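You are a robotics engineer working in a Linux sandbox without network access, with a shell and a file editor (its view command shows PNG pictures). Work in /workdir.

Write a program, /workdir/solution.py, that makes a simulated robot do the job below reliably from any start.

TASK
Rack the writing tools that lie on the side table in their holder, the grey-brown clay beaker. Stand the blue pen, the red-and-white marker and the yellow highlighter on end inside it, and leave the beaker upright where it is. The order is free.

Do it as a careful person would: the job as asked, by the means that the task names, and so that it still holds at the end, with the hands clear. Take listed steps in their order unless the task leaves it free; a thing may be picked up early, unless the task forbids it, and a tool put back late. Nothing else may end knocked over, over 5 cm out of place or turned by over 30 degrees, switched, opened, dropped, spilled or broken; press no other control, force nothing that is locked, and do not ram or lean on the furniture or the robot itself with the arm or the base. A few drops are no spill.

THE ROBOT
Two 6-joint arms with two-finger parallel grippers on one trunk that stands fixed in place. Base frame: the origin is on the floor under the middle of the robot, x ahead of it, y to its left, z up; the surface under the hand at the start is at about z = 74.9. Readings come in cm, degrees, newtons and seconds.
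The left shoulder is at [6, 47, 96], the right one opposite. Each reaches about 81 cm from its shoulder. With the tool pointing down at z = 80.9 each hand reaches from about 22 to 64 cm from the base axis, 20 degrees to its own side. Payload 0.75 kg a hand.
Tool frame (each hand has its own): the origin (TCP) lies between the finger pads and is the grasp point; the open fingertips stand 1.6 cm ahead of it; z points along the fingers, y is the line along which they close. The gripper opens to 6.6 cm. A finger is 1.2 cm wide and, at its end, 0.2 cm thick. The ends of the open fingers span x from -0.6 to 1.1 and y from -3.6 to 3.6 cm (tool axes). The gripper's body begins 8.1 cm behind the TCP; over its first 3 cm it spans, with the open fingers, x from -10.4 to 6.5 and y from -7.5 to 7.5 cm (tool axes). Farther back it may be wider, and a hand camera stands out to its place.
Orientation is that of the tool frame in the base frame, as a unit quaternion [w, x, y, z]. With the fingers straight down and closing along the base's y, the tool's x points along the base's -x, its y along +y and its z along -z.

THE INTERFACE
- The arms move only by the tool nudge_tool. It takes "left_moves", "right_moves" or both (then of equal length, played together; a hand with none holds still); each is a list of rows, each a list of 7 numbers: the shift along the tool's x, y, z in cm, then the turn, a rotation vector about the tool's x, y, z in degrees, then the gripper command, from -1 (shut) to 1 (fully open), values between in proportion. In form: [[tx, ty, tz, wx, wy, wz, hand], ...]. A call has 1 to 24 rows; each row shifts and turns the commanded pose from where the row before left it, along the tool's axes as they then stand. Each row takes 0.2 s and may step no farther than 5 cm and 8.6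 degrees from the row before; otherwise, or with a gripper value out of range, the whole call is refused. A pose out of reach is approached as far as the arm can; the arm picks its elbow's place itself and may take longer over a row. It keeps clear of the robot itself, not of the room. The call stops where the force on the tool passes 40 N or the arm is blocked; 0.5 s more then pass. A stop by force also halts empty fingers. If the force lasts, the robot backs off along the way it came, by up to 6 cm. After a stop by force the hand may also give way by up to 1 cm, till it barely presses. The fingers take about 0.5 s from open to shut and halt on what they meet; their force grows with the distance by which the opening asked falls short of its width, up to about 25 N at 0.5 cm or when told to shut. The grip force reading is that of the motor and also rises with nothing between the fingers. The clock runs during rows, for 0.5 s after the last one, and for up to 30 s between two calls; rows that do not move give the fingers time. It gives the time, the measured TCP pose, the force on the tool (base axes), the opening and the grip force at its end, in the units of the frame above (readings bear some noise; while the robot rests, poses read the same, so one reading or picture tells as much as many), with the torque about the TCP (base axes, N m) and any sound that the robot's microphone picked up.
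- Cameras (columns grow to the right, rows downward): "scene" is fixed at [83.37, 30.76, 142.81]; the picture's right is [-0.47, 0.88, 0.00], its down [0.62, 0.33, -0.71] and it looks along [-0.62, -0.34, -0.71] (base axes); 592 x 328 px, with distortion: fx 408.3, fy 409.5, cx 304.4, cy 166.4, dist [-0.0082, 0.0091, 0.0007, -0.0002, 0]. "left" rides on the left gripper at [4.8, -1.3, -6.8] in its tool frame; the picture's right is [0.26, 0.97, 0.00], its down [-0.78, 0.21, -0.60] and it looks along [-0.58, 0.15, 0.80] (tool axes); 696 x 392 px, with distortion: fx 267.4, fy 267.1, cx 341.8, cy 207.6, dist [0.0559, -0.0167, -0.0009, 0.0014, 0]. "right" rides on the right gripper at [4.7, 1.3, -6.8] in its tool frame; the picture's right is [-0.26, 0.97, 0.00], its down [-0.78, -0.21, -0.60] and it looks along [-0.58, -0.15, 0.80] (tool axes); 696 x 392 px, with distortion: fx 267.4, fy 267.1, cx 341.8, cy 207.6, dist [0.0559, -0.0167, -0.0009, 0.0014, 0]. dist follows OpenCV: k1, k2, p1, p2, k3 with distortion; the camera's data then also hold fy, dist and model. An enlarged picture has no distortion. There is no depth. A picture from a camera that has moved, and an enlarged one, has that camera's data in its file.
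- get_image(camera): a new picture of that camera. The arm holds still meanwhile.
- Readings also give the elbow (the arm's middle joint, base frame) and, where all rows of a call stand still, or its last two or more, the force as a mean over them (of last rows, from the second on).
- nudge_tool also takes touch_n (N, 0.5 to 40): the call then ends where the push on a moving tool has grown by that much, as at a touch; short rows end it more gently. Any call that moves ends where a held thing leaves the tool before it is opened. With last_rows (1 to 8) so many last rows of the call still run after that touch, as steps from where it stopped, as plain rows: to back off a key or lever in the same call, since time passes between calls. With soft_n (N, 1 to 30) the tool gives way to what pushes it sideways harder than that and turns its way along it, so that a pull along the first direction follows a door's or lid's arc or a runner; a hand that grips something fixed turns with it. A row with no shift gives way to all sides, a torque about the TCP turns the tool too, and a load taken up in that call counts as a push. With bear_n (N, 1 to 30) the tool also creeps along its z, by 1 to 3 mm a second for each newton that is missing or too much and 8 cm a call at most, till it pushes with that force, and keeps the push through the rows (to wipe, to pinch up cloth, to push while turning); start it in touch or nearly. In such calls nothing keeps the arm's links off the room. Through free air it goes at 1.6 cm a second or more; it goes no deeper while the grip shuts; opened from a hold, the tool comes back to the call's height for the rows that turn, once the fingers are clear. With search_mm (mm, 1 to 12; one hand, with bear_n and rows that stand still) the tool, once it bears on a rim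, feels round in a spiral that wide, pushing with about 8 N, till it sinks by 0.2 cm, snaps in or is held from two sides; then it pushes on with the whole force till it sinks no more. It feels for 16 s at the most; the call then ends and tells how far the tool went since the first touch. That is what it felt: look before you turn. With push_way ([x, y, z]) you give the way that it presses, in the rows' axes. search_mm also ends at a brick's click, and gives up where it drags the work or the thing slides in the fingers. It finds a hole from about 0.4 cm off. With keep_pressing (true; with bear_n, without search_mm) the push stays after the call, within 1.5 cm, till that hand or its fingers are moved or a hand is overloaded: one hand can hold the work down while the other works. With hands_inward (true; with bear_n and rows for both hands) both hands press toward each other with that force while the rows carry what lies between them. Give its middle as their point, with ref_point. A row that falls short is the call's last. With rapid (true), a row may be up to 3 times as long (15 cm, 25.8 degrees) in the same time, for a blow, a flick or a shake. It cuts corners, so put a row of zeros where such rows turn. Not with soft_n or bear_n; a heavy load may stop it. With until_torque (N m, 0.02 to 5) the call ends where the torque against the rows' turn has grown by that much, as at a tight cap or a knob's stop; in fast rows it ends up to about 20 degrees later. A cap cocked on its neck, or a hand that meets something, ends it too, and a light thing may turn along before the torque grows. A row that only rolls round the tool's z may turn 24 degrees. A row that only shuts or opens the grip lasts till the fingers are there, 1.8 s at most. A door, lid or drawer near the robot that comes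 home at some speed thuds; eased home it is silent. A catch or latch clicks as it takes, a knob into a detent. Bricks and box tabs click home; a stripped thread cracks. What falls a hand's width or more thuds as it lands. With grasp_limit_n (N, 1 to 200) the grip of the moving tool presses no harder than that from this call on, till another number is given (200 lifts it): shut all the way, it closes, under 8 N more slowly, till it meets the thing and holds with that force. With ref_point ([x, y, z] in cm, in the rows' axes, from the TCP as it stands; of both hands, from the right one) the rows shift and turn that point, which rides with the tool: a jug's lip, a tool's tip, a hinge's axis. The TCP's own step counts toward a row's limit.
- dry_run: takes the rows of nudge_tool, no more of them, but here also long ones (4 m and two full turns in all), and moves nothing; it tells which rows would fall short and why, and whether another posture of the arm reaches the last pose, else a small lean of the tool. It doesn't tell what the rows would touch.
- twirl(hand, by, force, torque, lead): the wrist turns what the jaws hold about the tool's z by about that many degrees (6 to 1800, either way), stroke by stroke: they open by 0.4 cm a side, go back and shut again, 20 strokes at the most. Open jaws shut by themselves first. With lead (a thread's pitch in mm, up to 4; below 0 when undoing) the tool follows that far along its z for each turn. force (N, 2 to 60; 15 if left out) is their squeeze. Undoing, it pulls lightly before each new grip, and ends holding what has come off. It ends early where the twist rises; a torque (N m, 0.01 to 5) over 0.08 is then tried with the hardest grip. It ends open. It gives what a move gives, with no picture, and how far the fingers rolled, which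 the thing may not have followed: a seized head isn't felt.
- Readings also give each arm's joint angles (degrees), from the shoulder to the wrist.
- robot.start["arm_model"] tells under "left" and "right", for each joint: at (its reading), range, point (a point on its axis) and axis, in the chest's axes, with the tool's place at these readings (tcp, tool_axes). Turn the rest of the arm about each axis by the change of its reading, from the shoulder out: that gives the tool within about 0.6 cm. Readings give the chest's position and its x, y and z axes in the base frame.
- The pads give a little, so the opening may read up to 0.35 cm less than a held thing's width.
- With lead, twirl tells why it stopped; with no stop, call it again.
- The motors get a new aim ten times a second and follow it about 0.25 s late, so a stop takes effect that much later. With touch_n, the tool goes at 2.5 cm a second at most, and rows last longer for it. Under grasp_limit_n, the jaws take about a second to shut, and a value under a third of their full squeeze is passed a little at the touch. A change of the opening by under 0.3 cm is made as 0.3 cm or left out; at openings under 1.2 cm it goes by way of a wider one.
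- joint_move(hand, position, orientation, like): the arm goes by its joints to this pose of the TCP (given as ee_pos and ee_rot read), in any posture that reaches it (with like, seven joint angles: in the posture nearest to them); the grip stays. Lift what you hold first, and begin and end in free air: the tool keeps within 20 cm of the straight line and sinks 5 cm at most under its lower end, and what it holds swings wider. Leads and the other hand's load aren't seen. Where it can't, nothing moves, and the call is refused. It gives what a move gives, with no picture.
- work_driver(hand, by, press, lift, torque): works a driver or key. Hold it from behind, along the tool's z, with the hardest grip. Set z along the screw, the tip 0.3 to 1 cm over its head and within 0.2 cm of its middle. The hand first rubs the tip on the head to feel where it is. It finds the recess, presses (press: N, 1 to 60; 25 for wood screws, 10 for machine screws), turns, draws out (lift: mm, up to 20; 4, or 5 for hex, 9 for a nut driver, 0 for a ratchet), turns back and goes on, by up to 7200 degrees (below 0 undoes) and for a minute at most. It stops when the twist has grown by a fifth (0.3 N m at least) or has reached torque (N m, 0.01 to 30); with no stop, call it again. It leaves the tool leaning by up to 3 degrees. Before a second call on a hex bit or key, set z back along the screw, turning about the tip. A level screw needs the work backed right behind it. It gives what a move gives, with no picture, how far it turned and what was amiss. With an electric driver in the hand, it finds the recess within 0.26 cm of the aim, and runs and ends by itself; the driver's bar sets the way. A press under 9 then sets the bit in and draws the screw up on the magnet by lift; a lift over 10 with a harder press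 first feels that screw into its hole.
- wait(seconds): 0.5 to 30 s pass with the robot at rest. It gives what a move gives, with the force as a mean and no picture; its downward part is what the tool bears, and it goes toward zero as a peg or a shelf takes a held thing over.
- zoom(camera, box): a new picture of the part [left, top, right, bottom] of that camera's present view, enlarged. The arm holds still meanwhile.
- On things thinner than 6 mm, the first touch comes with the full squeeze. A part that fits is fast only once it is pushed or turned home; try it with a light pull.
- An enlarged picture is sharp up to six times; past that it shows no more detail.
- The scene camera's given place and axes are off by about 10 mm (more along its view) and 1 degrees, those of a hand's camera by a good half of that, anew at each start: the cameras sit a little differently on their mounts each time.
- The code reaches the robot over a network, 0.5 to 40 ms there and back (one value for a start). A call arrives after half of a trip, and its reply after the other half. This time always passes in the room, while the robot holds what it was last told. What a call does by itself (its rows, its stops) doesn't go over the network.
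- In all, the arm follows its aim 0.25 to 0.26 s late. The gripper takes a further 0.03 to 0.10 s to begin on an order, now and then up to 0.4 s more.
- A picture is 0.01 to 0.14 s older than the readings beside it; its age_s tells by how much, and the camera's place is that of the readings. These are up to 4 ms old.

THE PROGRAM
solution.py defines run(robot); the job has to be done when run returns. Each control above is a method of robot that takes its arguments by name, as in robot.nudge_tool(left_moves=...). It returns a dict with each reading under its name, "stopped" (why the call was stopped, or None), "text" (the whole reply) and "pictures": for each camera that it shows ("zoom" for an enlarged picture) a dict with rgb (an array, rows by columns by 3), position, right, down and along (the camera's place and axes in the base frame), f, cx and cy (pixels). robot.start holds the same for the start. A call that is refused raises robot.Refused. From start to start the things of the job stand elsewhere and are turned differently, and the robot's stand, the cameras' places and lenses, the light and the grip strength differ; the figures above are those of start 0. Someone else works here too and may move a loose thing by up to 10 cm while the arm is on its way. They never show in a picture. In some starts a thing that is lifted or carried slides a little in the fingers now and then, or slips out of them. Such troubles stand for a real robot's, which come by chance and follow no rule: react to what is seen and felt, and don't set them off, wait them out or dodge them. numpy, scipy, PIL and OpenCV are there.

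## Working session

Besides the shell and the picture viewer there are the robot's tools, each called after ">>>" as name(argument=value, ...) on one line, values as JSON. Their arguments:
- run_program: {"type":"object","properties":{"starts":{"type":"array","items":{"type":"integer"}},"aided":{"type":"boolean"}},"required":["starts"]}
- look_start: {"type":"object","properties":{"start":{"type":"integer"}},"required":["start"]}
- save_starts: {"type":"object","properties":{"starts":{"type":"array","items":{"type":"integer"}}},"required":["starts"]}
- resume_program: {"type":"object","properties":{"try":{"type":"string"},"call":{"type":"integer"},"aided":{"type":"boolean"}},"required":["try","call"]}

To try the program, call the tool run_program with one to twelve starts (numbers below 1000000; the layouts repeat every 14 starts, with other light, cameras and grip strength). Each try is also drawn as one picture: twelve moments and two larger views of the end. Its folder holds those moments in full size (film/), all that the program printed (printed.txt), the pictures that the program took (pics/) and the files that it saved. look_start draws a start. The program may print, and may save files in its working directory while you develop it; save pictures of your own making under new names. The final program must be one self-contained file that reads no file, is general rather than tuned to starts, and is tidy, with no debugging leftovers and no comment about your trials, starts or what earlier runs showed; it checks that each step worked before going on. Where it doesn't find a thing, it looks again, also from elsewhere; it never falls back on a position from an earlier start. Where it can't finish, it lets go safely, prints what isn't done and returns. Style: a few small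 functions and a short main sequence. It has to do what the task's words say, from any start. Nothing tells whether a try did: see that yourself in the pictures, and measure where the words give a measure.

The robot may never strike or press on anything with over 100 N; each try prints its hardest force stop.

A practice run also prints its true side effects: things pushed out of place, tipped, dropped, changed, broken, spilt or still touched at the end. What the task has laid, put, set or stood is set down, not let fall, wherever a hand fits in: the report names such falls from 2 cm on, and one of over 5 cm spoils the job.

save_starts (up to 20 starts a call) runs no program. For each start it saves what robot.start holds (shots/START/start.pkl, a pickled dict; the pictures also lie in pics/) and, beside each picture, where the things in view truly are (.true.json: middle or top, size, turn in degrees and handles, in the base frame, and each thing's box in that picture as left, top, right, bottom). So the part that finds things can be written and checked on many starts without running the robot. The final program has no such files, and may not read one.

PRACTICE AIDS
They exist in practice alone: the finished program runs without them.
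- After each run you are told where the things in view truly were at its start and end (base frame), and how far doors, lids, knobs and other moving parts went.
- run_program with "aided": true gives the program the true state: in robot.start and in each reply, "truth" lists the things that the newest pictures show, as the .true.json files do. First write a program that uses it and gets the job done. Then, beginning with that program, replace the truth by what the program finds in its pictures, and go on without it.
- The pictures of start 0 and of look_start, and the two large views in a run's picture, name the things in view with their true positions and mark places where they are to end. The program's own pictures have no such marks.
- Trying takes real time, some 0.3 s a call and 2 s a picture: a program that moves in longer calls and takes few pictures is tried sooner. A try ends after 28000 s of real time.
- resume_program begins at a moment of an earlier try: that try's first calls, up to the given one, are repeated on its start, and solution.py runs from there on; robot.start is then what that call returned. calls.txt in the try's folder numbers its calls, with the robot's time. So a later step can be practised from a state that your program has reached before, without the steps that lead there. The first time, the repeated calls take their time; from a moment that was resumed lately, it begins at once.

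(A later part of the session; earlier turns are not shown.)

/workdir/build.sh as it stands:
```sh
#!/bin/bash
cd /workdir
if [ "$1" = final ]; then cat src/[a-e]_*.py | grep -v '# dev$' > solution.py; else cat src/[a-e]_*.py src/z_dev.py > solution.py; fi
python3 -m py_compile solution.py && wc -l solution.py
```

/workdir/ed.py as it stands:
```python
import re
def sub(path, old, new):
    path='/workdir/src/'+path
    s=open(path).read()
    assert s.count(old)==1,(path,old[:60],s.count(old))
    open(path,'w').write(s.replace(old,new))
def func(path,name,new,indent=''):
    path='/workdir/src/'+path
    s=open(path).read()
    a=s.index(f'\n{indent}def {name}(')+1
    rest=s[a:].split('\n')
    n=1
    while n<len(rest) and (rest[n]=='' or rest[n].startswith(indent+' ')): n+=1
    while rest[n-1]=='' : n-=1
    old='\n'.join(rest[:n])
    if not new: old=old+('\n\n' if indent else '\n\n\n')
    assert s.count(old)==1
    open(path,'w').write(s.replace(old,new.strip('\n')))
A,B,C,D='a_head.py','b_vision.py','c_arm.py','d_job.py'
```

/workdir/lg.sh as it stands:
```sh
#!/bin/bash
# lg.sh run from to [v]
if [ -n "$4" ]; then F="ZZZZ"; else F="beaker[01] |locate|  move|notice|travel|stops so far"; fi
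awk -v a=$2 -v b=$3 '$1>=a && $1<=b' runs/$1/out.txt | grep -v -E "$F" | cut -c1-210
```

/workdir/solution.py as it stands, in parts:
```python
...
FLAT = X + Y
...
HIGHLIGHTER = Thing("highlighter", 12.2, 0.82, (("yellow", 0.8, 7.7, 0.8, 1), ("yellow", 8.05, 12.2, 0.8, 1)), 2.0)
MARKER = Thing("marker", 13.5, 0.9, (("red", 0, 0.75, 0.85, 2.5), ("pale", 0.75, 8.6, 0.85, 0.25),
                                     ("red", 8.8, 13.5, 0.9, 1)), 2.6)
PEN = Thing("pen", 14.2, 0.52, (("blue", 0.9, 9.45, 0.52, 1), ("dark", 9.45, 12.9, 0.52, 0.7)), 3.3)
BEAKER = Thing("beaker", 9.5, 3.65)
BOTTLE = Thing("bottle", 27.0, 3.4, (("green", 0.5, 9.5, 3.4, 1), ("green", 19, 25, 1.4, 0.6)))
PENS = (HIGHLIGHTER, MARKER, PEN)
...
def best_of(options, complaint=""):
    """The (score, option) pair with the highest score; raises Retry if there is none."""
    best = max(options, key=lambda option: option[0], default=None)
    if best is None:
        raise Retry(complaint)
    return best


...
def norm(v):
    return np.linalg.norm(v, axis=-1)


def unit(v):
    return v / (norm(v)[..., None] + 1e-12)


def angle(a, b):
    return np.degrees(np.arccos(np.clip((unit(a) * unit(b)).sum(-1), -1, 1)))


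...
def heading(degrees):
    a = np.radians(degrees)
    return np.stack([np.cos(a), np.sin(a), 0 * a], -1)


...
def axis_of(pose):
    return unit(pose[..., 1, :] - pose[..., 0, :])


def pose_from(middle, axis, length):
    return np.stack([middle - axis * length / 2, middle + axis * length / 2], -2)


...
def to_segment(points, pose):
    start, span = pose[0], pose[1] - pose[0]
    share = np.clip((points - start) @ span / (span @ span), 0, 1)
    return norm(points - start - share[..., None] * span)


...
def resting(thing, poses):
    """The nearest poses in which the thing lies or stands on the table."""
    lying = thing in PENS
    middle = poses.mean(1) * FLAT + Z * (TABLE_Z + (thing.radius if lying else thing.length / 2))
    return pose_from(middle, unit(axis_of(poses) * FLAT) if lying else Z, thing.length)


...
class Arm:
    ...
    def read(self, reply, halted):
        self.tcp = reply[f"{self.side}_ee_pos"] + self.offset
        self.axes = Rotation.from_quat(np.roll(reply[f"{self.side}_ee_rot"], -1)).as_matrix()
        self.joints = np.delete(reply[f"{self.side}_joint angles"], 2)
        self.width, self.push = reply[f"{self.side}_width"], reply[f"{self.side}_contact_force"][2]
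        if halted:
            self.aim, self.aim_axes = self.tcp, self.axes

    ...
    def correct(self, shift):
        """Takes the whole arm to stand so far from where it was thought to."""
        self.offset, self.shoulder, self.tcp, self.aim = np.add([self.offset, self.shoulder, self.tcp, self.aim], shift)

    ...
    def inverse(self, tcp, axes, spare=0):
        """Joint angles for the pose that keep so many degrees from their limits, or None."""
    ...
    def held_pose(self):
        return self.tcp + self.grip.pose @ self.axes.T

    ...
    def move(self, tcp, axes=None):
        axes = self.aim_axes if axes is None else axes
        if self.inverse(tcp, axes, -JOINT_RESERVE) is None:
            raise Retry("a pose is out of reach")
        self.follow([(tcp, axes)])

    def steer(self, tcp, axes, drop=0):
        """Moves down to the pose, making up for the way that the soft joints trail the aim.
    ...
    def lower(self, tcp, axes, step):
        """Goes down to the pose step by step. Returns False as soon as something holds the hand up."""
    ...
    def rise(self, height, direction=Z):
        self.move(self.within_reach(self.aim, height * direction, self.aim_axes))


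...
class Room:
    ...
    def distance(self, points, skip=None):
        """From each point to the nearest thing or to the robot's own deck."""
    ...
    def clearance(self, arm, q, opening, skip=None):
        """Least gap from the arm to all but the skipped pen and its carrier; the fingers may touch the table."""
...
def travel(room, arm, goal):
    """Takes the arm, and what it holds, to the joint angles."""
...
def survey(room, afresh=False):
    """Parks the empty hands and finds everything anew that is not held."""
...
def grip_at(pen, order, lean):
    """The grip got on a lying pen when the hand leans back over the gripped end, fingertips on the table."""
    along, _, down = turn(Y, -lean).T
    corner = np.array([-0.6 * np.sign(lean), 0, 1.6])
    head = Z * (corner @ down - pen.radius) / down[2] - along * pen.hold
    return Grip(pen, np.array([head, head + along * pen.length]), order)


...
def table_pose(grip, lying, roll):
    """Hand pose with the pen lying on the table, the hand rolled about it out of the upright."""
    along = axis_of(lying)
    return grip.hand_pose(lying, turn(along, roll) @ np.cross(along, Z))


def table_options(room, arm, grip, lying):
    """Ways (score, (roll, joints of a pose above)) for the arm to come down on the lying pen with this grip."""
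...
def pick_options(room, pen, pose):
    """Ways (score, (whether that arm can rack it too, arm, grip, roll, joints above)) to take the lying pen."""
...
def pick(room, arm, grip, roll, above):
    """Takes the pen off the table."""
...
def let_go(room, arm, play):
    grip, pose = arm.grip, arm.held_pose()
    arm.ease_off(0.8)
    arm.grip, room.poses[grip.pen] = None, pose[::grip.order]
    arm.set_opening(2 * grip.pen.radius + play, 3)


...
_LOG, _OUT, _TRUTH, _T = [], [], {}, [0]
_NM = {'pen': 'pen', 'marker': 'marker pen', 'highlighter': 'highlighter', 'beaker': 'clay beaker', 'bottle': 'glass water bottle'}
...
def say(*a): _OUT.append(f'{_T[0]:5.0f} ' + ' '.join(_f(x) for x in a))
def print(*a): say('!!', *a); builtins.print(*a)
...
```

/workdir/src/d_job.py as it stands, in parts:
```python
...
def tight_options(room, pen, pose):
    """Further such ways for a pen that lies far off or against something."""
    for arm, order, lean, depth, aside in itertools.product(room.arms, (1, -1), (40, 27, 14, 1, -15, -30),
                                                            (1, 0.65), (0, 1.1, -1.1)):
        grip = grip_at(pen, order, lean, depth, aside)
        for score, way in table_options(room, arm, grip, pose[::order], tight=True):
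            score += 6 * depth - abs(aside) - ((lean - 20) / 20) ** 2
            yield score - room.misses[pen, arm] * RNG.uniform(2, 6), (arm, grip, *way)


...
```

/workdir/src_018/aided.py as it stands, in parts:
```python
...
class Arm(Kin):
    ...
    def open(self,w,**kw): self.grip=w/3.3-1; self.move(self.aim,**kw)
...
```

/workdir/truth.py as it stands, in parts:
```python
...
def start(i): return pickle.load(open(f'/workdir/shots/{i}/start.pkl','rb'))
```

```bash
cd /workdir && python3 - <<'E'
from ed import *
sub(D,'''    for arm, order, lean, depth, aside in itertools.product(room.arms, (1, -1), (40, 27, 14, 1, -15, -30),
                                                            (1, 0.65), (0, 1.1, -1.1)):
''','''    leans, depths, shifts = (50, 38, 27, 14, 1), (1, 0.65), (0, 1.1, -1.1)
    for arm, order, lean, depth, aside in itertools.product(room.arms, (1, -1), leans, depths, shifts):
''')
sub(D,"[-0.6 * np.sign(lean), 0, 1.6]","[-0.6, 0, 1.6]")
E
cat > stage.txt <<'E'

# ---- practice only: push the highlighter against something before the job
_Room = Room
def _true(th):
    t = _TRUTH[_NM[th.name] if th is not BOTTLE else 'lid']
    return resting(th, pose_from(np.array(t['centre']), heading(t['yaw']), th.length)[None])[0]
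def Room(robot):
    room = _Room(robot)
    r = np.random.default_rng(int(abs(robot.start['left_ee_pos'][0] + robot.start['pictures']['scene']['position'][0]) * 1000))
    for t in robot.start['truth']: _TRUTH[t['name']] = t
    survey(room)
    pen = HIGHLIGHTER
    _, (arm, *way) = best_of(pick_options(room, pen, room.poses[pen]))
    pick(room, arm, *way)
    grip = arm.grip
    for k in range(3000):
        if k % 300 == 0: o = [PEN, MARKER, PEN, MARKER, BEAKER, BOTTLE][r.integers(6)]
        if o in PENS: ax = axis_of(room.poses[o]) * r.choice([-1, 1]); d = np.cross(ax, Z) * r.choice([-1, 1]); R = o.radius
        else: d = heading(r.uniform(0, 360)); ax = np.cross(d, Z) * r.choice([-1, 1]); R = 3.2 if o is BEAKER else 3.5
        mid = room.poses[o].mean(0) + d * (R + pen.radius) + ax * r.uniform(-2, 2)
        P = resting(pen, pose_from(mid, ax, pen.length)[None])[0]; L = P + 5 * d
        if room.distance(np.linspace(*L, 9)).min() < 3: continue
        ways = list(table_options(room, arm, grip, L))
        if not ways: continue
        z = unit(-Z - .75 * d); y = ax * r.choice([-1, 1]); A = np.column_stack([np.cross(y, z), y, z])
        qs = [arm.inverse(P.mean(0) + a * d + b * Z, A) for a, b in ((11, 8), (11, 1), (2, 1))]
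        if all(q is not None and room.clearance(arm, q, 6.6) > g for q, g in zip(qs, (3, 1, 0.5))): break
    say('!! STAGE', o.name, k)
    roll, above = best_of(ways)[1]
    travel(room, arm, above)
    tcp, axes = table_pose(grip, L, roll)
    arm.steer(tcp + 4.5 * Z, axes, drop=3)
    arm.correct((_true(pen).mean(0) - _true(o).mean(0) + room.poses[o].mean(0) - arm.held_pose().mean(0)) * FLAT)
    arm.steer(tcp + 3.5 * Z, axes, drop=3)
    arm.lower(tcp - 3 * Z, axes, 0.6); let_go(room, arm, 1.5); arm.rise(8)
    arm.opening = 6.6
    travel(room, arm, qs[0])
    arm.lower(P.mean(0) + 11 * d - 3 * Z, A, .6)
    arm.move(arm.aim * FLAT + (arm.tcp[2] + .9) * Z)
    c0 = _true(o).mean(0)
    for _ in range(26):
        arm.move(arm.aim - .5 * d)
        if to_segment(_true(o).mean(0) * FLAT, _true(pen) * FLAT) < R + pen.radius + .2 or norm(_true(o).mean(0) - c0) > .6: break
    arm.move(arm.aim + 3 * d + 3 * Z); arm.rise(8)
    say('!! STAGED', to_segment(_true(o).mean(0) * FLAT, _true(pen) * FLAT) - R - pen.radius, angle(axis_of(_true(o)), axis_of(_true(pen))))
    arm.correct(-arm.offset); room.poses[pen] = P
    return room
_put = put_away
def put_away(room, pen):
    _put(room, pen)
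    if pen is HIGHLIGHTER and pen in room.poses and room.poses[pen][:, 2].max() > 82: raise SystemExit
_run2 = run
def run(robot):
    try: _run2(robot)
    except SystemExit: builtins.print('highlighter racked')
E
./build.sh && cat stage.txt >> solution.py && python3 -m py_compile solution.py
```

```text
1186 solution.py
```

>>> run_program(starts=[36,37,38,39,40,41], aided=true)

```text
start 36: the program ran to its end; ended at 163 s after 206 calls; force stops 0; side effects: none; picture: runs/019_start36/film.png
truly, at the start (base frame, cm): pen middle [45.7, -24.9, 75.4], turned 144.0 degrees; clay beaker middle [47.1, 2.3, 79.6], turned -180.0 degrees; marker pen middle [34.7, 5.6, 75.8], turned -84.0 degrees; highlighter middle [45.0, 13.3, 75.7], turned -173.0 degrees; lid middle [62.7, -22.2, 101.2], turned -20.0 degrees
truly, at the end (base frame, cm): pen middle [45.7, -24.9, 75.4], turned 144.0 degrees; clay beaker middle [47.0, 2.2, 79.6], turned 180.0 degrees; marker pen middle [34.7, 5.6, 75.8], turned -84.0 degrees; highlighter middle [47.4, 4.0, 81.7], turned 70.0 degrees; lid middle [62.7, -22.2, 101.2], turned -20.0 degrees; glass water bottle middle [62.7, -22.2, 88.3], turned -20.0 degrees
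highlighter racked

start 37: the program ran to its end; ended at 173 s after 207 calls; force stops 0; side effects: none; picture: runs/019_start37/film.png
truly, at the start (base frame, cm): pen middle [52.7, -17.1, 75.4], turned 94.0 degrees; clay beaker middle [62.8, -3.4, 79.6], turned -31.0 degrees; marker pen middle [35.8, -8.7, 75.8], turned -14.0 degrees; highlighter middle [52.9, 8.9, 75.7], turned 60.0 degrees; lid middle [60.9, -24.9, 101.2], turned -20.0 degrees; glass water bottle middle [60.9, -24.9, 88.3], turned -20.0 degrees
truly, at the end (base frame, cm): pen middle [52.7, -17.1, 75.4], turned 94.0 degrees; clay beaker middle [62.8, -3.4, 79.6], turned -31.0 degrees; marker pen middle [35.7, -9.1, 75.8], turned -17.0 degrees; highlighter middle [62.8, -1.7, 81.7], turned 87.0 degrees; lid middle [60.9, -24.9, 101.2], turned -20.0 degrees; glass water bottle middle [60.9, -24.9, 88.3], turned -20.0 degrees
highlighter racked

start 38: the program ran to its end; ended at 175 s after 203 calls; force stops 0; side effects: none; picture: runs/019_start38/film.png
truly, at the start (base frame, cm): pen middle [42.8, -3.1, 75.4], turned 29.0 degrees; clay beaker middle [49.3, 15.1, 79.6], turned 104.0 degrees; marker pen middle [31.1, 2.0, 75.8], turned -67.0 degrees; highlighter middle [40.2, 25.0, 75.7], turned 170.0 degrees; lid middle [55.9, -5.7, 101.2], turned -20.0 degrees; glass water bottle middle [55.9, -5.7, 88.3], turned -20.0 degrees
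truly, at the end (base frame, cm): pen middle [42.8, -3.1, 75.4], turned 29.0 degrees; clay beaker middle [49.3, 15.1, 79.6], turned 104.0 degrees; marker pen middle [31.1, 2.0, 75.8], turned -67.0 degrees; highlighter middle [49.5, 17.0, 81.7], turned -107.0 degrees; lid middle [55.9, -5.7, 101.2], turned -20.0 degrees; glass water bottle middle [55.9, -5.7, 88.3], turned -20.0 degrees
highlighter racked

start 39: the program ran to its end; ended at 168 s after 201 calls; force stops 0; side effects: none; picture: runs/019_start39/film.png
truly, at the start (base frame, cm): pen middle [45.5, -8.2, 75.4], turned 18.0 degrees; clay beaker middle [46.1, 0.2, 79.6], turned 176.0 degrees; marker pen middle [32.5, 4.7, 75.8], turned -39.0 degrees; highlighter middle [41.7, 17.6, 75.7], turned 24.0 degrees; lid middle [60.9, -23.7, 101.2], turned -20.0 degrees; glass water bottle middle [60.9, -23.7, 88.3], turned -20.0 degrees
truly, at the end (base frame, cm): pen middle [45.5, -8.2, 75.4], turned 18.0 degrees; clay beaker middle [45.9, 0.1, 79.6], turned -179.0 degrees; marker pen middle [32.5, 4.7, 75.8], turned -39.0 degrees; highlighter middle [46.6, 1.7, 81.6], turned -119.0 degrees; lid middle [60.9, -23.7, 101.2], turned -20.0 degrees; glass water bottle middle [60.9, -23.7, 88.3], turned -20.0 degrees
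highlighter racked

start 40: the program crashed; ended at 40 s after 48 calls; force stops 0; side effects: highlighter is still touched; picture: runs/019_start40/film.png
truly, at the start (base frame, cm): pen middle [39.9, -6.9, 75.4], turned 71.0 degrees; clay beaker middle [43.7, 10.5, 79.6], turned 136.0 degrees; marker pen middle [25.3, 8.7, 75.8], turned -70.0 degrees; highlighter middle [36.9, 22.4, 75.7], turned -135.0 degrees; lid middle [55.9, -5.4, 101.2], turned -20.0 degrees; glass water bottle middle [55.9, -5.4, 88.3], turned -20.0 degrees
truly, at the end (base frame, cm): pen middle [39.9, -6.9, 75.4], turned 71.0 degrees; clay beaker middle [43.7, 10.5, 79.6], turned 136.0 degrees; marker pen middle [25.3, 8.7, 75.8], turned -70.0 degrees; highlighter middle [35.9, 22.5, 82.1], turned -136.0 degrees; lid middle [55.9, -5.4, 101.2], turned -20.0 degrees; glass water bottle middle [55.9, -5.4, 88.3], turned -20.0 degrees
Traceback (most recent call last):
  File "solution.py", line 1240, in run
    try: _run2(robot)
         ~~~~~^^^^^^^
  File "solution.py", line 1179, in run
    try: _run(_Spy(robot))
         ~~~~^^^^^^^^^^^^^
  File "solution.py", line 1122, in run
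    room, afresh = Room(robot), False
                   ~~~~^^^^^^^
  File "solution.py", line 1215, in Room
    roll, above = best_of(ways)[1]
                  ~~~~~~~^^^^^^
  File "solution.py", line 62, in best_of
    raise Retry(complaint)
<run_path>.Retry

start 41: the program ran to its end; ended at 215 s after 242 calls; force stops 0; side effects: none; picture: runs/019_start41/film.png
truly, at the start (base frame, cm): pen middle [47.0, -12.5, 75.4], turned 1.0 degrees; clay beaker middle [44.1, 3.0, 79.6], turned 177.0 degrees; marker pen middle [31.1, -2.5, 75.8], turned -99.0 degrees; highlighter middle [43.3, 14.5, 75.7], turned 1.0 degrees; lid middle [60.9, -13.9, 101.2], turned -20.0 degrees; glass water bottle middle [60.9, -13.9, 88.3], turned -20.0 degrees
truly, at the end (base frame, cm): pen middle [47.0, -12.5, 75.4], turned 1.0 degrees; clay beaker middle [43.9, 2.8, 79.6], turned 177.0 degrees; marker pen middle [31.1, -2.5, 75.8], turned -99.0 degrees; highlighter middle [44.7, 4.4, 81.7], turned -118.0 degrees; lid middle [60.9, -13.9, 101.2], turned -20.0 degrees; glass water bottle middle [60.9, -13.9, 88.3], turned -20.0 degrees
Setback: the highlighter slipped out.
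highlighter racked
```

```bash
cd /workdir && grep -H -E '!!|== pick|lay down' runs/019_*/out.txt | cut -c14-150; grep -n -m3 -E ' 5[01]\.[0-9] ' runs/018_start57/calls.txt; sed -n '50,60p' runs/018_start57/calls.txt | cut -c1-100
```

```text
t36/out.txt:   41 !! STAGE beaker 1808
t36/out.txt:   91 !! STAGED -0.15 90.00
t36/out.txt:   98 == pick highlighter left order -1 lean 27.00 [-1.2,1.1,0.4] roll 0 -3.09
t37/out.txt:   38 !! STAGE marker 330
t37/out.txt:  106 !! STAGED 3.72 178.00
t37/out.txt:  118 == pick highlighter right order -1 lean 18.00 [-1.9,0.0,0.3] roll 0 22.88
t38/out.txt:   45 !! STAGE beaker 1
t38/out.txt:  102 !! STAGED 1.15 90.00
t38/out.txt:  111 == pick highlighter left order 1 lean 27.00 [-1.8,0.0,0.1] roll 8 24.97
t39/out.txt:   42 !! STAGE beaker 0
t39/out.txt:  103 !! STAGED -0.06 90.00
t39/out.txt:  114 == pick highlighter left order 1 lean 9.00 [-2.0,0.0,0.6] roll 24 9.51
t40/out.txt:   40 !! STAGE pen 2999
t41/out.txt:   40 !! STAGE beaker 6
t41/out.txt:  109 !! STAGED -0.01 90.00
t41/out.txt:  116 == pick highlighter left order 1 lean 27.00 [-1.8,0.0,0.1] roll -24 22.33
t41/out.txt:  144 !! TEXT stopped in row 5 (left hand): the held thing left the tool; the commanded pose is now the measured one
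t41/out.txt:  144 !! Setback: the highlighter slipped out.
t41/out.txt:  157 == pick highlighter left order 1 lean 27.00 [-1.8,0.0,0.1] roll 8 23.58
54:54 50.6 s nudge_tool
55:55 50.6 s zoom
56:56 50.7 s zoom
50 39.1 s zoom
51 44.1 s nudge_tool
52 45.4 s nudge_tool
53 49.2 s nudge_tool
54 50.6 s nudge_tool
55 50.6 s zoom
56 50.7 s zoom
57 50.8 s zoom
58 50.9 s zoom
59 51.0 s zoom
60 51.2 s zoom
```

```bash
cd /workdir && python3 - <<'E'
s=open('stage.txt').read()
s=s.replace("if k % 300 == 0: o = [PEN, MARKER, PEN, MARKER, BEAKER, BOTTLE][r.integers(6)]","if k % 300 == 0: o = [PEN, MARKER, PEN, MARKER, BOTTLE, BEAKER][r.integers(5 + (k > 2000))]")
s=s.replace("z = unit(-Z - .75 * d); y = ax * r.choice([-1, 1]);","z = unit(-Z - r.uniform(-.3, .8) * d); y = ax * r.choice([-1, 1]);")
s=s.replace("(11, 8), (11, 1), (2, 1)","(9, 8), (9, 1), (2, 1)").replace("+ 11 * d","+ 9 * d").replace("L = P + 5 * d","L = P + 4 * d").replace("(3, 1, 0.5)","(2, 0.5, 0)")
s=s.replace("(arm.tcp[2] + .9) * Z","(arm.tcp[2] + .5) * Z")
open('stage.txt','w').write(s)
E
./build.sh && cat stage.txt >> solution.py && python3 -m py_compile solution.py
```

```text
1186 solution.py
```

>>> run_program(starts=[37,44,45,46,47,48], aided=true)

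```text
start 37: the program ran to its end; ended at 164 s after 210 calls; force stops 0; side effects: none; picture: runs/020_start37/film.png
truly, at the start (base frame, cm): pen middle [52.7, -17.1, 75.4], turned 94.0 degrees; clay beaker middle [62.8, -3.4, 79.6], turned -31.0 degrees; marker pen middle [35.8, -8.7, 75.8], turned -14.0 degrees; highlighter middle [52.9, 8.9, 75.7], turned 60.0 degrees; lid middle [60.9, -24.9, 101.2], turned -20.0 degrees; glass water bottle middle [60.9, -24.9, 88.3], turned -20.0 degrees
truly, at the end (base frame, cm): pen middle [52.7, -17.1, 75.4], turned 94.0 degrees; clay beaker middle [62.8, -3.4, 79.6], turned -31.0 degrees; marker pen middle [35.6, -9.5, 75.6], turned -15.0 degrees; highlighter middle [63.0, -2.2, 81.7], turned 129.0 degrees; lid middle [60.9, -24.9, 101.2], turned -20.0 degrees; glass water bottle middle [60.9, -24.9, 88.3], turned -20.0 degrees
Setback: the marker is not where it was.
highlighter racked

start 44: the program ran to its end; ended at 148 s after 192 calls; force stops 0; side effects: none; picture: runs/020_start44/film.png
truly, at the start (base frame, cm): pen middle [48.5, -18.4, 75.4], turned -74.0 degrees; clay beaker middle [49.6, 4.5, 79.6], turned 125.0 degrees; marker pen middle [40.0, -2.5, 75.8], turned -98.0 degrees; highlighter middle [62.4, 13.9, 75.7], turned -5.0 degrees; lid middle [69.5, -12.2, 101.2], turned -20.0 degrees; glass water bottle middle [69.5, -12.2, 88.3], turned -20.0 degrees
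truly, at the end (base frame, cm): pen middle [48.5, -18.4, 75.4], turned -74.0 degrees; clay beaker middle [49.7, 4.2, 79.6], turned 127.0 degrees; marker pen middle [40.0, -2.5, 75.8], turned -98.0 degrees; highlighter middle [49.7, 2.6, 81.6], turned -93.0 degrees; lid middle [69.5, -12.2, 101.2], turned -20.0 degrees; glass water bottle middle [69.5, -12.2, 88.3], turned -20.0 degrees
highlighter racked

start 45: the program ran to its end; ended at 161 s after 194 calls; force stops 0; side effects: none; picture: runs/020_start45/film.png
truly, at the start (base frame, cm): pen middle [45.5, -11.0, 75.4], turned 53.0 degrees; clay beaker middle [49.6, 18.5, 79.6], turned -64.0 degrees; marker pen middle [43.4, 4.4, 75.8], turned -47.0 degrees; highlighter middle [35.7, 17.2, 75.7], turned -35.0 degrees; lid middle [65.9, -8.5, 101.2], turned -20.0 degrees
truly, at the end (base frame, cm): pen middle [45.5, -11.0, 75.4], turned 53.0 degrees; clay beaker middle [49.6, 18.5, 79.6], turned -64.0 degrees; marker pen middle [44.6, 5.5, 75.9], turned -47.0 degrees; highlighter middle [50.7, 19.9, 81.7], turned 60.0 degrees; lid middle [65.9, -8.5, 101.2], turned -20.0 degrees; glass water bottle middle [65.9, -8.5, 88.3], turned -20.0 degrees
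highlighter racked

start 46: the program ran to its end; ended at 198 s after 241 calls; force stops 0; side effects: none; picture: runs/020_start46/film.png
truly, at the start (base frame, cm): pen middle [44.4, -28.3, 75.4], turned 63.0 degrees; clay beaker middle [62.7, -1.5, 79.6], turned 69.0 degrees; marker pen middle [35.6, 1.8, 75.8], turned -16.0 degrees; highlighter middle [33.1, 12.1, 75.7], turned -152.0 degrees; lid middle [65.2, -22.2, 101.2], turned -20.0 degrees
truly, at the end (base frame, cm): pen middle [44.4, -28.3, 75.4], turned 63.0 degrees; clay beaker middle [62.7, -1.5, 79.6], turned 69.0 degrees; marker pen middle [35.5, 1.6, 75.8], turned -10.0 degrees; highlighter middle [62.9, -3.3, 81.7], turned -87.0 degrees; lid middle [65.2, -22.2, 101.2], turned -20.0 degrees; glass water bottle middle [65.2, -22.2, 88.3], turned -20.0 degrees
highlighter racked

start 47: the program ran to its end; ended at 176 s after 214 calls; force stops 0; side effects: none; picture: runs/020_start47/film.png
truly, at the start (base frame, cm): pen middle [50.2, -14.1, 75.4], turned 180.0 degrees; clay beaker middle [57.7, -5.5, 79.6], turned 147.0 degrees; marker pen middle [31.2, -11.9, 75.8], turned -92.0 degrees; highlighter middle [52.1, 10.8, 75.7], turned -15.0 degrees; lid middle [65.2, -22.2, 101.2], turned -20.0 degrees
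truly, at the end (base frame, cm): pen middle [50.2, -14.1, 75.4], turned 180.0 degrees; clay beaker middle [57.9, -5.6, 79.6], turned 148.0 degrees; marker pen middle [31.2, -11.9, 75.8], turned -92.0 degrees; highlighter middle [58.2, -3.9, 81.7], turned -102.0 degrees; lid middle [65.2, -22.2, 101.2], turned -20.0 degrees; glass water bottle middle [65.2, -22.2, 88.3], turned -20.0 degrees
highlighter racked

start 48: the program ran to its end; ended at 203 s after 234 calls; force stops 0; side effects: none; picture: runs/020_start48/film.png
truly, at the start (base frame, cm): pen middle [38.9, -2.8, 75.4], turned -47.0 degrees; clay beaker middle [61.9, 14.6, 79.6], turned -17.0 degrees; marker pen middle [41.4, 14.2, 75.8], turned -10.0 degrees; highlighter middle [50.0, 25.6, 75.7], turned 6.0 degrees; lid middle [65.9, -1.9, 101.2], turned -20.0 degrees; glass water bottle middle [65.9, -1.9, 88.3], turned -20.0 degrees
truly, at the end (base frame, cm): pen middle [38.9, -2.8, 75.4], turned -47.0 degrees; clay beaker middle [61.9, 14.6, 79.6], turned -17.0 degrees; marker pen middle [41.4, 13.9, 75.8], turned -9.0 degrees; highlighter middle [61.9, 12.8, 81.6], turned 83.0 degrees; lid middle [65.9, -1.9, 101.2], turned -20.0 degrees; glass water bottle middle [65.9, -1.9, 88.3], turned -20.0 degrees
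Setback: the fingers missed the highlighter.
highlighter racked
```

```bash
cd /workdir && grep -H -E '!!|== pick|lay down' runs/020_*/out.txt | cut -c14-150
```

```text
t37/out.txt:   38 !! STAGE marker 907
t37/out.txt:   91 !! STAGED 0.31 180.00
t37/out.txt:   97 == pick highlighter right order -1 lean 1.00 [-2.0,1.1,0.8] roll 0 4.21
t37/out.txt:  137 !! Setback: the marker is not where it was.
t44/out.txt:   42 !! STAGE beaker 2101
t44/out.txt:   89 !! STAGED -0.02 90.00
t44/out.txt:   95 == pick highlighter left order -1 lean 18.00 [-1.9,0.0,0.3] roll 24 18.85
t44/out.txt:  115 !! TRUE moved clay beaker [49.70,4.20,79.60] 0
t45/out.txt:   38 !! STAGE marker 3
t45/out.txt:   93 !! STAGED 0.22 178.00
t45/out.txt:  102 == pick highlighter left order -1 lean 27.00 [-1.8,-1.1,0.1] roll 8 5.36
t46/out.txt:   38 !! STAGE marker 317
t46/out.txt:   85 !! STAGED 1.70 180.00
t46/out.txt:   91 == pick highlighter left order 1 lean 1.00 [-2.0,-1.1,0.8] roll 0 11.04
t46/out.txt:  116  lay down [[33.4,-9.9,75.7],[45.4,-11.8,75.7]] -24
t46/out.txt:  147 == pick highlighter right order -1 lean 18.00 [-1.9,0.0,0.3] roll 0 27.82
t47/out.txt:   43 !! STAGE beaker 2767
t47/out.txt:   99 !! STAGED 1.38 90.00
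t47/out.txt:  104 == pick highlighter right order 1 lean 38.00 [-1.6,1.1,-0.2] roll 0 4.90
t48/out.txt:   42 !! STAGE marker 1
t48/out.txt:   94 !! STAGED 0.16 0.00
t48/out.txt:  106 == pick highlighter left order 1 lean 14.00 [-1.9,1.1,0.4] roll 0 4.32
t48/out.txt:  129 !! Setback: the fingers missed the highlighter.
t48/out.txt:  136 == pick highlighter left order 1 lean 14.00 [-1.9,1.1,0.4] roll 0 8.04
```

```bash
cd /workdir && ./lg.sh 020_start48 119 130 v | cut -c1-130 | sed 's/ q \[.*//'; echo; ./lg.sh 020_start37 112 124 v | cut -c1-130 | sed 's/ q \[.*//'; grep -E 'hover' runs/020_start4[58]/out.txt | tail -12 | cut -c14-140
```

```text
  119    move left [40.6,16.2,90.1] err [0.2,0.2,0.5] F 0.70 w 3.88
  120    move left [38.4,17.1,84.3] err [0.3,0.1,0.8] F 5.30 w 3.88
  121    move left [38.4,16.9,81.3] err [0.4,-0.1,0.8] F 5.90 w 3.88
  121   #58 hover highlighter [left] score 0.65 off [-0.3,-0.1,-4.7] TRUE-err [-0.6,-0.8,0.0]
  122    move left [38.1,17.1,81.2] err [0.4,0.2,-0.2] F -3.00 w 3.88
  122    move left [38.3,16.8,79.1] err [0.5,-0.1,0.7] F 6.00 w 3.88
  122   #59 hover highlighter [left] score 0.57 off [-0.2,0.0,-2.5] TRUE-err [-0.6,-0.9,0.0]
  123    move left [38.3,16.9,78.4] err [0.5,0.0,0.6] F 5.90 w 3.88
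  124    move left [38.3,16.8,78.1] err [0.5,0.0,0.7] F 5.60 w 3.88
  125    move left [38.4,16.7,77.9] err [0.7,-0.2,1.2] F 13.20 w 3.81
  125   touch [0.3,-0.1,1.3] sink 0.00
  126    move left [38.4,16.8,77.9] err [0.6,0.0,0.4] F 1.90 w 3.85
  126    move left [38.1,17.0,77.7] err [0.3,0.2,0.2] F 0.70 w 2.06
  128    move left [38.1,16.9,78.1] err [0.4,0.1,0.5] F 5.50 w 0.00
  129    move left [38.1,16.9,78.1] err [0.4,0.1,0.6] F 4.10 w 3.81
  129 !! Setback: the fingers missed the highlighter.
  130    move left [37.6,17.4,86.2] err [-0.2,0.6,-1.4] F -9.20 w 3.81
  130   travel left spread 0.00 steps 24 [7.3,7.3]

  112    move right [33.5,-5.2,78.4] err [0.2,0.1,0.6] F 5.20 w 3.82
  113    move right [33.4,-5.5,77.6] err [0.0,-0.1,0.3] F 3.80 w 3.82
  114    move right [33.4,-5.5,77.2] err [-0.1,-0.3,0.2] F 3.90 w 3.82
  114    move right [33.4,-5.4,76.7] err [-0.1,-0.4,0.2] F 4.70 w 3.82
  115    move right [33.5,-5.2,76.6] err [-0.1,-0.4,0.6] F 9.20 w 3.71
  116    move right [33.6,-5.0,76.6] err [0.1,-0.2,1.1] F 16.40 w 3.64
  116   touch [0.1,0.2,0.1] sink 0.00
  116    move right [33.6,-5.1,76.6] err [0.0,-0.3,-0.1] F 1.50 w 3.78
  117    move right [33.6,-5.1,76.6] err [0.0,-0.2,0.0] F 1.50 w 2.09
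  118    move right [33.6,-5.0,76.6] err [0.0,-0.2,0.0] F 1.40 w 1.58
  120    move right [33.2,-5.6,82.8] err [-0.4,-0.7,-1.9] F -9.00 w 1.58
  120   #63 notice beaker [scene] was 0.96 now 0.96 gap 24.22 TRUE-err [0.9,2.1,0.1]
  120   #64 notice marker [scene] was 0.54 now -0.12 gap 1.70 TRUE-err [1.3,2.5,0.2]
  120   #65 notice pen [scene] was 0.50 now 0.46 gap 17.48 TRUE-err [1.0,1.4,0.0]
  120  rack highlighter [[0.0,2.7,12.7],[0.0,0.5,0.7]] gate [0.0,0.5,9.5] above [46.9,45.1,67.0,-120.0,31.6,116.8]
  120   travel right spread 7.52 steps 56 [6.1,4.0]
  120   way0 [[37.0,-6.0,84.0],[45.0,-8.0,88.0],[52.0,-9.0,93.0],[57.0,-9.0,98.0],[60.0,-9.0,100.0],[61.0,-7.0,99.0],[62.0,-5.0,98
  120   way1 [[37.0,-6.0,84.0],[49.0,-11.0,84.0],[52.0,-10.0,86.0],[57.0,-9.0,98.0],[60.0,-9.0,100.0],[61.0,-7.0,99.0],[62.0,-5.0,
t45/out.txt:  115   #56 hover highlighter [left] score 0.95 shift [[3.1,1.7,-0.6],[4.2,2.7,-0.6]] TRUE-err [2.0,2.0,-0.6]
t45/out.txt:  118   #61 hover highlighter [left] score 0.76 off [-1.2,-1.3,-4.3] TRUE-err [-3.2,-1.3,0.0]
t45/out.txt:  120   #62 hover highlighter [left] score 0.74 off [0.0,-0.3,-2.5] TRUE-err [-3.0,-1.5,0.0]
t48/out.txt:   28   #25 hover highlighter [left] score 0.98 shift [[0.6,0.7,-0.1],[0.7,0.2,-0.1]] TRUE-err [0.0,0.3,-0.1]
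t48/out.txt:   32   #28 hover highlighter [left] score 0.79 off [-0.3,-0.2,-4.6] TRUE-err [-0.7,-0.5,0.0]
t48/out.txt:   33   #29 hover highlighter [left] score 0.65 off [0.0,-0.3,-2.5] TRUE-err [-0.6,-0.6,0.0]
t48/out.txt:  117   #54 hover highlighter [left] score 0.89 shift [[0.5,1.0,0.2],[0.5,0.5,0.2]] TRUE-err [0.1,0.2,0.2]
t48/out.txt:  121   #58 hover highlighter [left] score 0.65 off [-0.3,-0.1,-4.7] TRUE-err [-0.6,-0.8,0.0]
t48/out.txt:  122   #59 hover highlighter [left] score 0.57 off [-0.2,0.0,-2.5] TRUE-err [-0.6,-0.9,0.0]
t48/out.txt:  148   #84 hover highlighter [left] score 0.85 shift [[0.8,1.5,-0.3],[0.7,1.0,-0.3]] TRUE-err [0.0,0.3,-0.3]
t48/out.txt:  152   #88 hover highlighter [left] score 0.59 off [0.0,-0.1,-4.6] TRUE-err [-0.9,-1.3,0.0]
t48/out.txt:  153   #89 hover highlighter [left] score 0.55 off [0.1,-0.2,-2.4] TRUE-err [-0.8,-1.4,0.0]
```

```bash
cd /workdir && ./build.sh final && awk 'length>120{print FNR": "length": "$0}' solution.py; ./build.sh; cp -r src src_021
```

```text
1114 solution.py
1186 solution.py
```

>>> run_program(starts=[57,58,59,60,61,62,63,64,65,66,67,68], aided=true)

```text
start 57: the program ran to its end; ended at 227 s after 332 calls; force stops 0; side effects: none; picture: runs/021_start57/film.png
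truly, at the start (base frame, cm): pen middle [50.1, -12.8, 75.4], turned 18.0 degrees; clay beaker middle [54.9, 6.0, 79.6], turned 99.0 degrees; marker pen middle [33.6, -13.5, 75.8], turned -15.0 degrees; highlighter middle [42.3, 12.3, 75.7], turned 44.0 degrees; lid middle [56.1, -22.2, 101.2], turned -20.0 degrees; glass water bottle middle [56.1, -22.2, 88.3], turned -20.0 degrees
truly, at the end (base frame, cm): pen middle [52.7, 4.8, 82.6], turned 51.0 degrees; clay beaker middle [54.9, 6.0, 79.6], turned 99.0 degrees; marker pen middle [53.8, 6.8, 82.1], turned 170.0 degrees; highlighter middle [55.0, 4.2, 81.6], turned 104.0 degrees; lid middle [56.1, -22.2, 101.2], turned -20.0 degrees; glass water bottle middle [56.1, -22.2, 88.3], turned -20.0 degrees
The pen, the marker and the highlighter stand in the beaker.

start 58: the program ran to its end; ended at 233 s after 334 calls; force stops 0; side effects: none; picture: runs/021_start58/film.png
truly, at the start (base frame, cm): pen middle [48.5, -18.4, 75.4], turned -74.0 degrees; clay beaker middle [49.6, 4.5, 79.6], turned 125.0 degrees; marker pen middle [40.0, -2.5, 75.8], turned -98.0 degrees; highlighter middle [62.4, 13.9, 75.7], turned -5.0 degrees; lid middle [69.5, -12.2, 101.2], turned -20.0 degrees
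truly, at the end (base frame, cm): pen middle [50.1, 5.7, 81.8], turned 35.0 degrees; clay beaker middle [49.6, 4.5, 79.6], turned 125.0 degrees; marker pen middle [49.3, 2.2, 82.3], turned -89.0 degrees; highlighter middle [51.2, 5.3, 81.6], turned -167.0 degrees; lid middle [69.5, -12.2, 101.2], turned -20.0 degrees
The pen, the marker and the highlighter stand in the beaker.

start 59: the program ran to its end; ended at 493 s after 555 calls; force stops 0; side effects: none; picture: runs/021_start59/film.png
truly, at the start (base frame, cm): pen middle [45.5, -11.0, 75.4], turned 53.0 degrees; clay beaker middle [49.6, 18.5, 79.6], turned -64.0 degrees; marker pen middle [43.4, 4.4, 75.8], turned -47.0 degrees; highlighter middle [35.7, 17.2, 75.7], turned -35.0 degrees; lid middle [65.9, -8.5, 101.2], turned -20.0 degrees; glass water bottle middle [65.9, -8.5, 88.3], turned -20.0 degrees
truly, at the end (base frame, cm): pen middle [48.1, 17.3, 82.0], turned 164.0 degrees; clay beaker middle [49.5, 18.4, 79.6], turned -63.0 degrees; marker pen middle [49.2, 19.6, 82.0], turned -107.0 degrees; highlighter middle [51.3, 18.1, 81.7], turned -35.0 degrees; lid middle [65.9, -8.5, 101.2], turned -20.0 degrees; glass water bottle middle [65.9, -8.5, 88.3], turned -20.0 degrees
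Setback: the pen is not seen over the beaker.
Setback: the pen is not seen over the beaker.
Setback: the pen is not seen over the beaker.
The pen, the marker and the highlighter stand in the beaker.

start 60: the program ran to its end; ended at 207 s after 314 calls; force stops 0; side effects: none; picture: runs/021_start60/film.png
truly, at the start (base frame, cm): pen middle [44.4, -28.3, 75.4], turned 63.0 degrees; clay beaker middle [62.7, -1.5, 79.6], turned 69.0 degrees; marker pen middle [35.6, 1.8, 75.8], turned -16.0 degrees; highlighter middle [33.1, 12.1, 75.7], turned -152.0 degrees; lid middle [65.2, -22.2, 101.2], turned -20.0 degrees; glass water bottle middle [65.2, -22.2, 88.3], turned -20.0 degrees
truly, at the end (base frame, cm): pen middle [61.5, -0.3, 81.9], turned 90.0 degrees; clay beaker middle [62.7, -1.5, 79.6], turned 70.0 degrees; marker pen middle [62.8, -3.6, 82.3], turned -92.0 degrees; highlighter middle [62.7, 0.3, 81.7], turned -93.0 degrees; lid middle [65.2, -22.2, 101.2], turned -20.0 degrees; glass water bottle middle [65.2, -22.2, 88.3], turned -20.0 degrees
The pen, the marker and the highlighter stand in the beaker.

start 61: the program ran to its end; ended at 230 s after 334 calls; force stops 0; side effects: none; picture: runs/021_start61/film.png
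truly, at the start (base frame, cm): pen middle [50.2, -14.1, 75.4], turned 180.0 degrees; clay beaker middle [57.7, -5.5, 79.6], turned 147.0 degrees; marker pen middle [31.2, -11.9, 75.8], turned -92.0 degrees; highlighter middle [52.1, 10.8, 75.7], turned -15.0 degrees; lid middle [65.2, -22.2, 101.2], turned -20.0 degrees; glass water bottle middle [65.2, -22.2, 88.3], turned -20.0 degrees
truly, at the end (base frame, cm): pen middle [56.6, -7.3, 82.0], turned -66.0 degrees; clay beaker middle [57.7, -5.5, 79.6], turned 147.0 degrees; marker pen middle [57.9, -7.0, 82.3], turned 22.0 degrees; highlighter middle [57.9, -3.6, 81.7], turned -107.0 degrees; lid middle [65.2, -22.2, 101.2], turned -20.0 degrees; glass water bottle middle [65.2, -22.2, 88.3], turned -20.0 degrees
The pen, the marker and the highlighter stand in the beaker.

start 62: the program ran to its end; ended at 260 s after 331 calls; force stops 0; side effects: none; picture: runs/021_start62/film.png
truly, at the start (base frame, cm): pen middle [38.9, -2.8, 75.4], turned -47.0 degrees; clay beaker middle [61.9, 14.6, 79.6], turned -17.0 degrees; marker pen middle [41.4, 14.2, 75.8], turned -10.0 degrees; highlighter middle [50.0, 25.6, 75.7], turned 6.0 degrees; lid middle [65.9, -1.9, 101.2], turned -20.0 degrees; glass water bottle middle [65.9, -1.9, 88.3], turned -20.0 degrees
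truly, at the end (base frame, cm): pen middle [60.4, 12.7, 82.5], turned 110.0 degrees; clay beaker middle [61.9, 14.6, 79.6], turned -17.0 degrees; marker pen middle [60.9, 16.0, 82.1], turned -14.0 degrees; highlighter middle [61.9, 12.9, 81.6], turned 97.0 degrees; lid middle [65.9, -1.9, 101.2], turned -20.0 degrees; glass water bottle middle [65.9, -1.9, 88.3], turned -20.0 degrees
The pen, the marker and the highlighter stand in the beaker.

start 63: the program ran to its end; ended at 226 s after 321 calls; force stops 0; side effects: none; picture: runs/021_start63/film.png
truly, at the start (base frame, cm): pen middle [31.4, -14.0, 75.4], turned -73.0 degrees; clay beaker middle [55.8, -13.5, 79.6], turned -112.0 degrees; marker pen middle [41.6, -10.3, 75.8], turned 40.0 degrees; highlighter middle [39.5, 6.4, 75.7], turned -112.0 degrees; lid middle [55.9, -24.2, 101.2], turned -20.0 degrees; glass water bottle middle [55.9, -24.2, 88.3], turned -20.0 degrees
truly, at the end (base frame, cm): pen middle [55.5, -15.0, 81.8], turned -62.0 degrees; clay beaker middle [55.8, -13.5, 79.6], turned -112.0 degrees; marker pen middle [54.9, -11.7, 82.3], turned -27.0 degrees; highlighter middle [57.4, -13.6, 81.6], turned 21.0 degrees; lid middle [55.9, -24.2, 101.2], turned -20.0 degrees; glass water bottle middle [55.9, -24.2, 88.3], turned -20.0 degrees
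The pen, the marker and the highlighter stand in the beaker.

start 64: the program ran to its end; ended at 420 s after 519 calls; force stops 0; side effects: none; picture: runs/021_start64/film.png
truly, at the start (base frame, cm): pen middle [45.7, -24.9, 75.4], turned 144.0 degrees; clay beaker middle [47.1, 2.3, 79.6], turned -180.0 degrees; marker pen middle [34.7, 5.6, 75.8], turned -84.0 degrees; highlighter middle [45.0, 13.3, 75.7], turned -173.0 degrees; lid middle [62.7, -22.2, 101.2], turned -20.0 degrees; glass water bottle middle [62.7, -22.2, 88.3], turned -20.0 degrees
truly, at the end (base frame, cm): pen middle [47.1, -0.3, 82.6], turned -93.0 degrees; clay beaker middle [47.1, 2.3, 79.6], turned -180.0 degrees; marker pen middle [45.7, 1.7, 82.3], turned -158.0 degrees; highlighter middle [47.5, 4.1, 81.7], turned -106.0 degrees; lid middle [62.7, -22.2, 101.2], turned -20.0 degrees; glass water bottle middle [62.7, -22.2, 88.3], turned -20.0 degrees
Setback: the highlighter slipped out.
Setback: the marker slipped out.
Setback: the fingers missed the marker.
Setback: the marker slipped out.
The pen, the marker and the highlighter stand in the beaker.

start 65: the program ran to its end; ended at 224 s after 321 calls; force stops 0; side effects: none; picture: runs/021_start65/film.png
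truly, at the start (base frame, cm): pen middle [52.7, -17.1, 75.4], turned 94.0 degrees; clay beaker middle [62.8, -3.4, 79.6], turned -31.0 degrees; marker pen middle [35.8, -8.7, 75.8], turned -14.0 degrees; highlighter middle [52.9, 8.9, 75.7], turned 60.0 degrees; lid middle [60.9, -24.9, 101.2], turned -20.0 degrees; glass water bottle middle [60.9, -24.9, 88.3], turned -20.0 degrees
truly, at the end (base frame, cm): pen middle [61.7, -2.5, 81.9], turned 101.0 degrees; clay beaker middle [62.8, -3.4, 79.6], turned -31.0 degrees; marker pen middle [63.5, -4.6, 82.3], turned 6.0 degrees; highlighter middle [63.0, -2.0, 81.5], turned 48.0 degrees; lid middle [60.9, -24.9, 101.2], turned -20.0 degrees; glass water bottle middle [60.9, -24.9, 88.3], turned -20.0 degrees
The pen, the marker and the highlighter stand in the beaker.

start 66: the program ran to its end; ended at 315 s after 405 calls; force stops 0; side effects: none; picture: runs/021_start66/film.png
truly, at the start (base frame, cm): pen middle [42.8, -3.1, 75.4], turned 29.0 degrees; clay beaker middle [49.3, 15.1, 79.6], turned 104.0 degrees; marker pen middle [31.1, 2.0, 75.8], turned -67.0 degrees; highlighter middle [40.2, 25.0, 75.7], turned 170.0 degrees; lid middle [55.9, -5.7, 101.2], turned -20.0 degrees; glass water bottle middle [55.9, -5.7, 88.3], turned -20.0 degrees
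truly, at the end (base frame, cm): pen middle [48.7, 16.3, 81.8], turned -103.0 degrees; clay beaker middle [49.3, 15.1, 79.6], turned 104.0 degrees; marker pen middle [49.5, 13.4, 82.3], turned -146.0 degrees; highlighter middle [50.2, 16.7, 81.7], turned 52.0 degrees; lid middle [55.9, -5.7, 101.2], turned -20.0 degrees; glass water bottle middle [55.9, -5.7, 88.3], turned -20.0 degrees
Setback: the marker slipped out.
Setback: the pen slipped out.
The pen, the marker and the highlighter stand in the beaker.

start 67: the program ran to its end; ended at 232 s after 325 calls; force stops 0; side effects: none; picture: runs/021_start67/film.png
truly, at the start (base frame, cm): pen middle [45.5, -8.2, 75.4], turned 18.0 degrees; clay beaker middle [46.1, 0.2, 79.6], turned 176.0 degrees; marker pen middle [32.5, 4.7, 75.8], turned -39.0 degrees; highlighter middle [41.7, 17.6, 75.7], turned 24.0 degrees; lid middle [60.9, -23.7, 101.2], turned -20.0 degrees; glass water bottle middle [60.9, -23.7, 88.3], turned -20.0 degrees
truly, at the end (base frame, cm): pen middle [45.7, -1.3, 81.9], turned 126.0 degrees; clay beaker middle [46.1, 0.2, 79.6], turned 176.0 degrees; marker pen middle [47.4, 0.9, 82.2], turned 65.0 degrees; highlighter middle [46.1, 1.9, 81.6], turned 89.0 degrees; lid middle [60.9, -23.7, 101.2], turned -20.0 degrees
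The pen, the marker and the highlighter stand in the beaker.

start 68: the program ran to its end; ended at 225 s after 317 calls; force stops 0; side effects: none; picture: runs/021_start68/film.png
truly, at the start (base frame, cm): pen middle [39.9, -6.9, 75.4], turned 71.0 degrees; clay beaker middle [43.7, 10.5, 79.6], turned 136.0 degrees; marker pen middle [25.3, 8.7, 75.8], turned -70.0 degrees; highlighter middle [36.9, 22.4, 75.7], turned -135.0 degrees; lid middle [55.9, -5.4, 101.2], turned -20.0 degrees; glass water bottle middle [55.9, -5.4, 88.3], turned -20.0 degrees
truly, at the end (base frame, cm): pen middle [43.3, 11.8, 81.8], turned -114.0 degrees; clay beaker middle [43.7, 10.5, 79.6], turned 136.0 degrees; marker pen middle [43.9, 8.1, 82.3], turned -77.0 degrees; highlighter middle [44.9, 11.9, 81.7], turned -133.0 degrees; lid middle [55.9, -5.4, 101.2], turned -20.0 degrees; glass water bottle middle [55.9, -5.4, 88.3], turned -20.0 degrees
The pen, the marker and the highlighter stand in the beaker.
```

```bash
cd /workdir && grep -H 'TRUE moved' runs/021_*/out.txt | cut -c10-100; grep -E 'air pen|Setback' runs/021_start59/out.txt | sed 's/shift.*REL/REL/' | cut -c1-130 | head -14; grep -E 'beaker[01] ' runs/021_start59/out.txt | awk '$1>190 && $1<240{print $1,$2,$3,$5,$7}' | tr '\n' ';'
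```

```text
start63/out.txt:  207 !! TRUE moved clay beaker [55.80,-13.50,79.60] 0
  203   #142 air pen [scene,left] support [0.61,0.68] REL-err [-0.3,0.3,0.5] foot 93.50
  221   #150 air pen [scene,left] support [0.65,0.70] REL-err [-0.1,0.0,0.7] foot 89.00
  243 !! Setback: the pen is not seen over the beaker.
  267   #181 air pen [scene,left] support [0.51,0.66] REL-err [0.0,-0.1,0.8] foot 89.70
  278   #187 air pen [scene,left] support [0.43,0.86] REL-err [-0.1,-0.1,0.9] foot 88.70
  302 !! Setback: the pen is not seen over the beaker.
  329   #217 air pen [scene,left] support [0.60,0.63] REL-err [0.2,-0.3,0.9] foot 90.70
  331   #222 air pen [scene,left] support [0.58,0.69] REL-err [0.2,-0.4,1.2] foot 88.60
  358 !! Setback: the pen is not seen over the beaker.
  452   #287 air pen [scene,right] support [0.32,0.49] REL-err [0.0,-0.1,0.5] foot 92.00
  455   #292 air pen [scene,right] support [0.37,0.51] REL-err [-0.1,-0.1,0.4] foot 89.10
  459   #297 air pen [scene,right] support [0.26,0.48] REL-err [0.0,-0.1,0.1] foot 83.40
  466   #304 air pen [scene,right] support [0.28,0.49] REL-err [-0.3,0.1,0.1] foot 79.40
196 #137 beaker0 [scene] 0.80;196 #138 beaker1 [scene] 0.77;196 #139 beaker0 [left] 0.34;203 #140 beaker0 [left] 0.76;203 #141 beaker1 [left] 0.61;206 #143 beaker0 [scene] 0.79;206 #144 beaker1 [scene] 0.74;206 #145 beaker0 [left] 0.72;206 #146 beaker1 [left] 0.57;213 #147 beaker0 [left] 0.40;221 #148 beaker0 [left] 0.68;221 #149 beaker1 [left] 0.67;225 #151 beaker0 [scene] 0.77;225 #152 beaker1 [scene] 0.74;225 #153 beaker0 [left] 0.32;231 #154 beaker0 [left] 0.34;236 #155 beaker0 [left] 0.33;
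```

```bash
cd /workdir && grep -E '#(139|146|147|15[3-6]) ' runs/021_start59/out.txt | cut -c1-110; FULL=1 python3 show.py 3 500 021_start59:139,140,147,153,154,155
```

```text
  196   #139 beaker0 beaker [left] score 0.34 TRUE-err [8.5,13.7,0.1]
  206   #146 beaker1 beaker [left] score 0.57 tilt 5.11 TRUE-err [-4.2,2.1,-2.1]
  213   #147 beaker0 beaker [left] score 0.40 TRUE-err [7.3,13.8,0.1]
  225   #153 beaker0 beaker [left] score 0.32 TRUE-err [-5.2,3.3,0.1]
  231   #154 beaker0 beaker [left] score 0.34 TRUE-err [13.8,14.3,0.1]
  236   #155 beaker0 beaker [left] score 0.33 TRUE-err [-5.0,3.3,0.1]
  243   #156 beaker0 beaker [left] score 0.35 TRUE-err [8.6,13.6,0.1]
```

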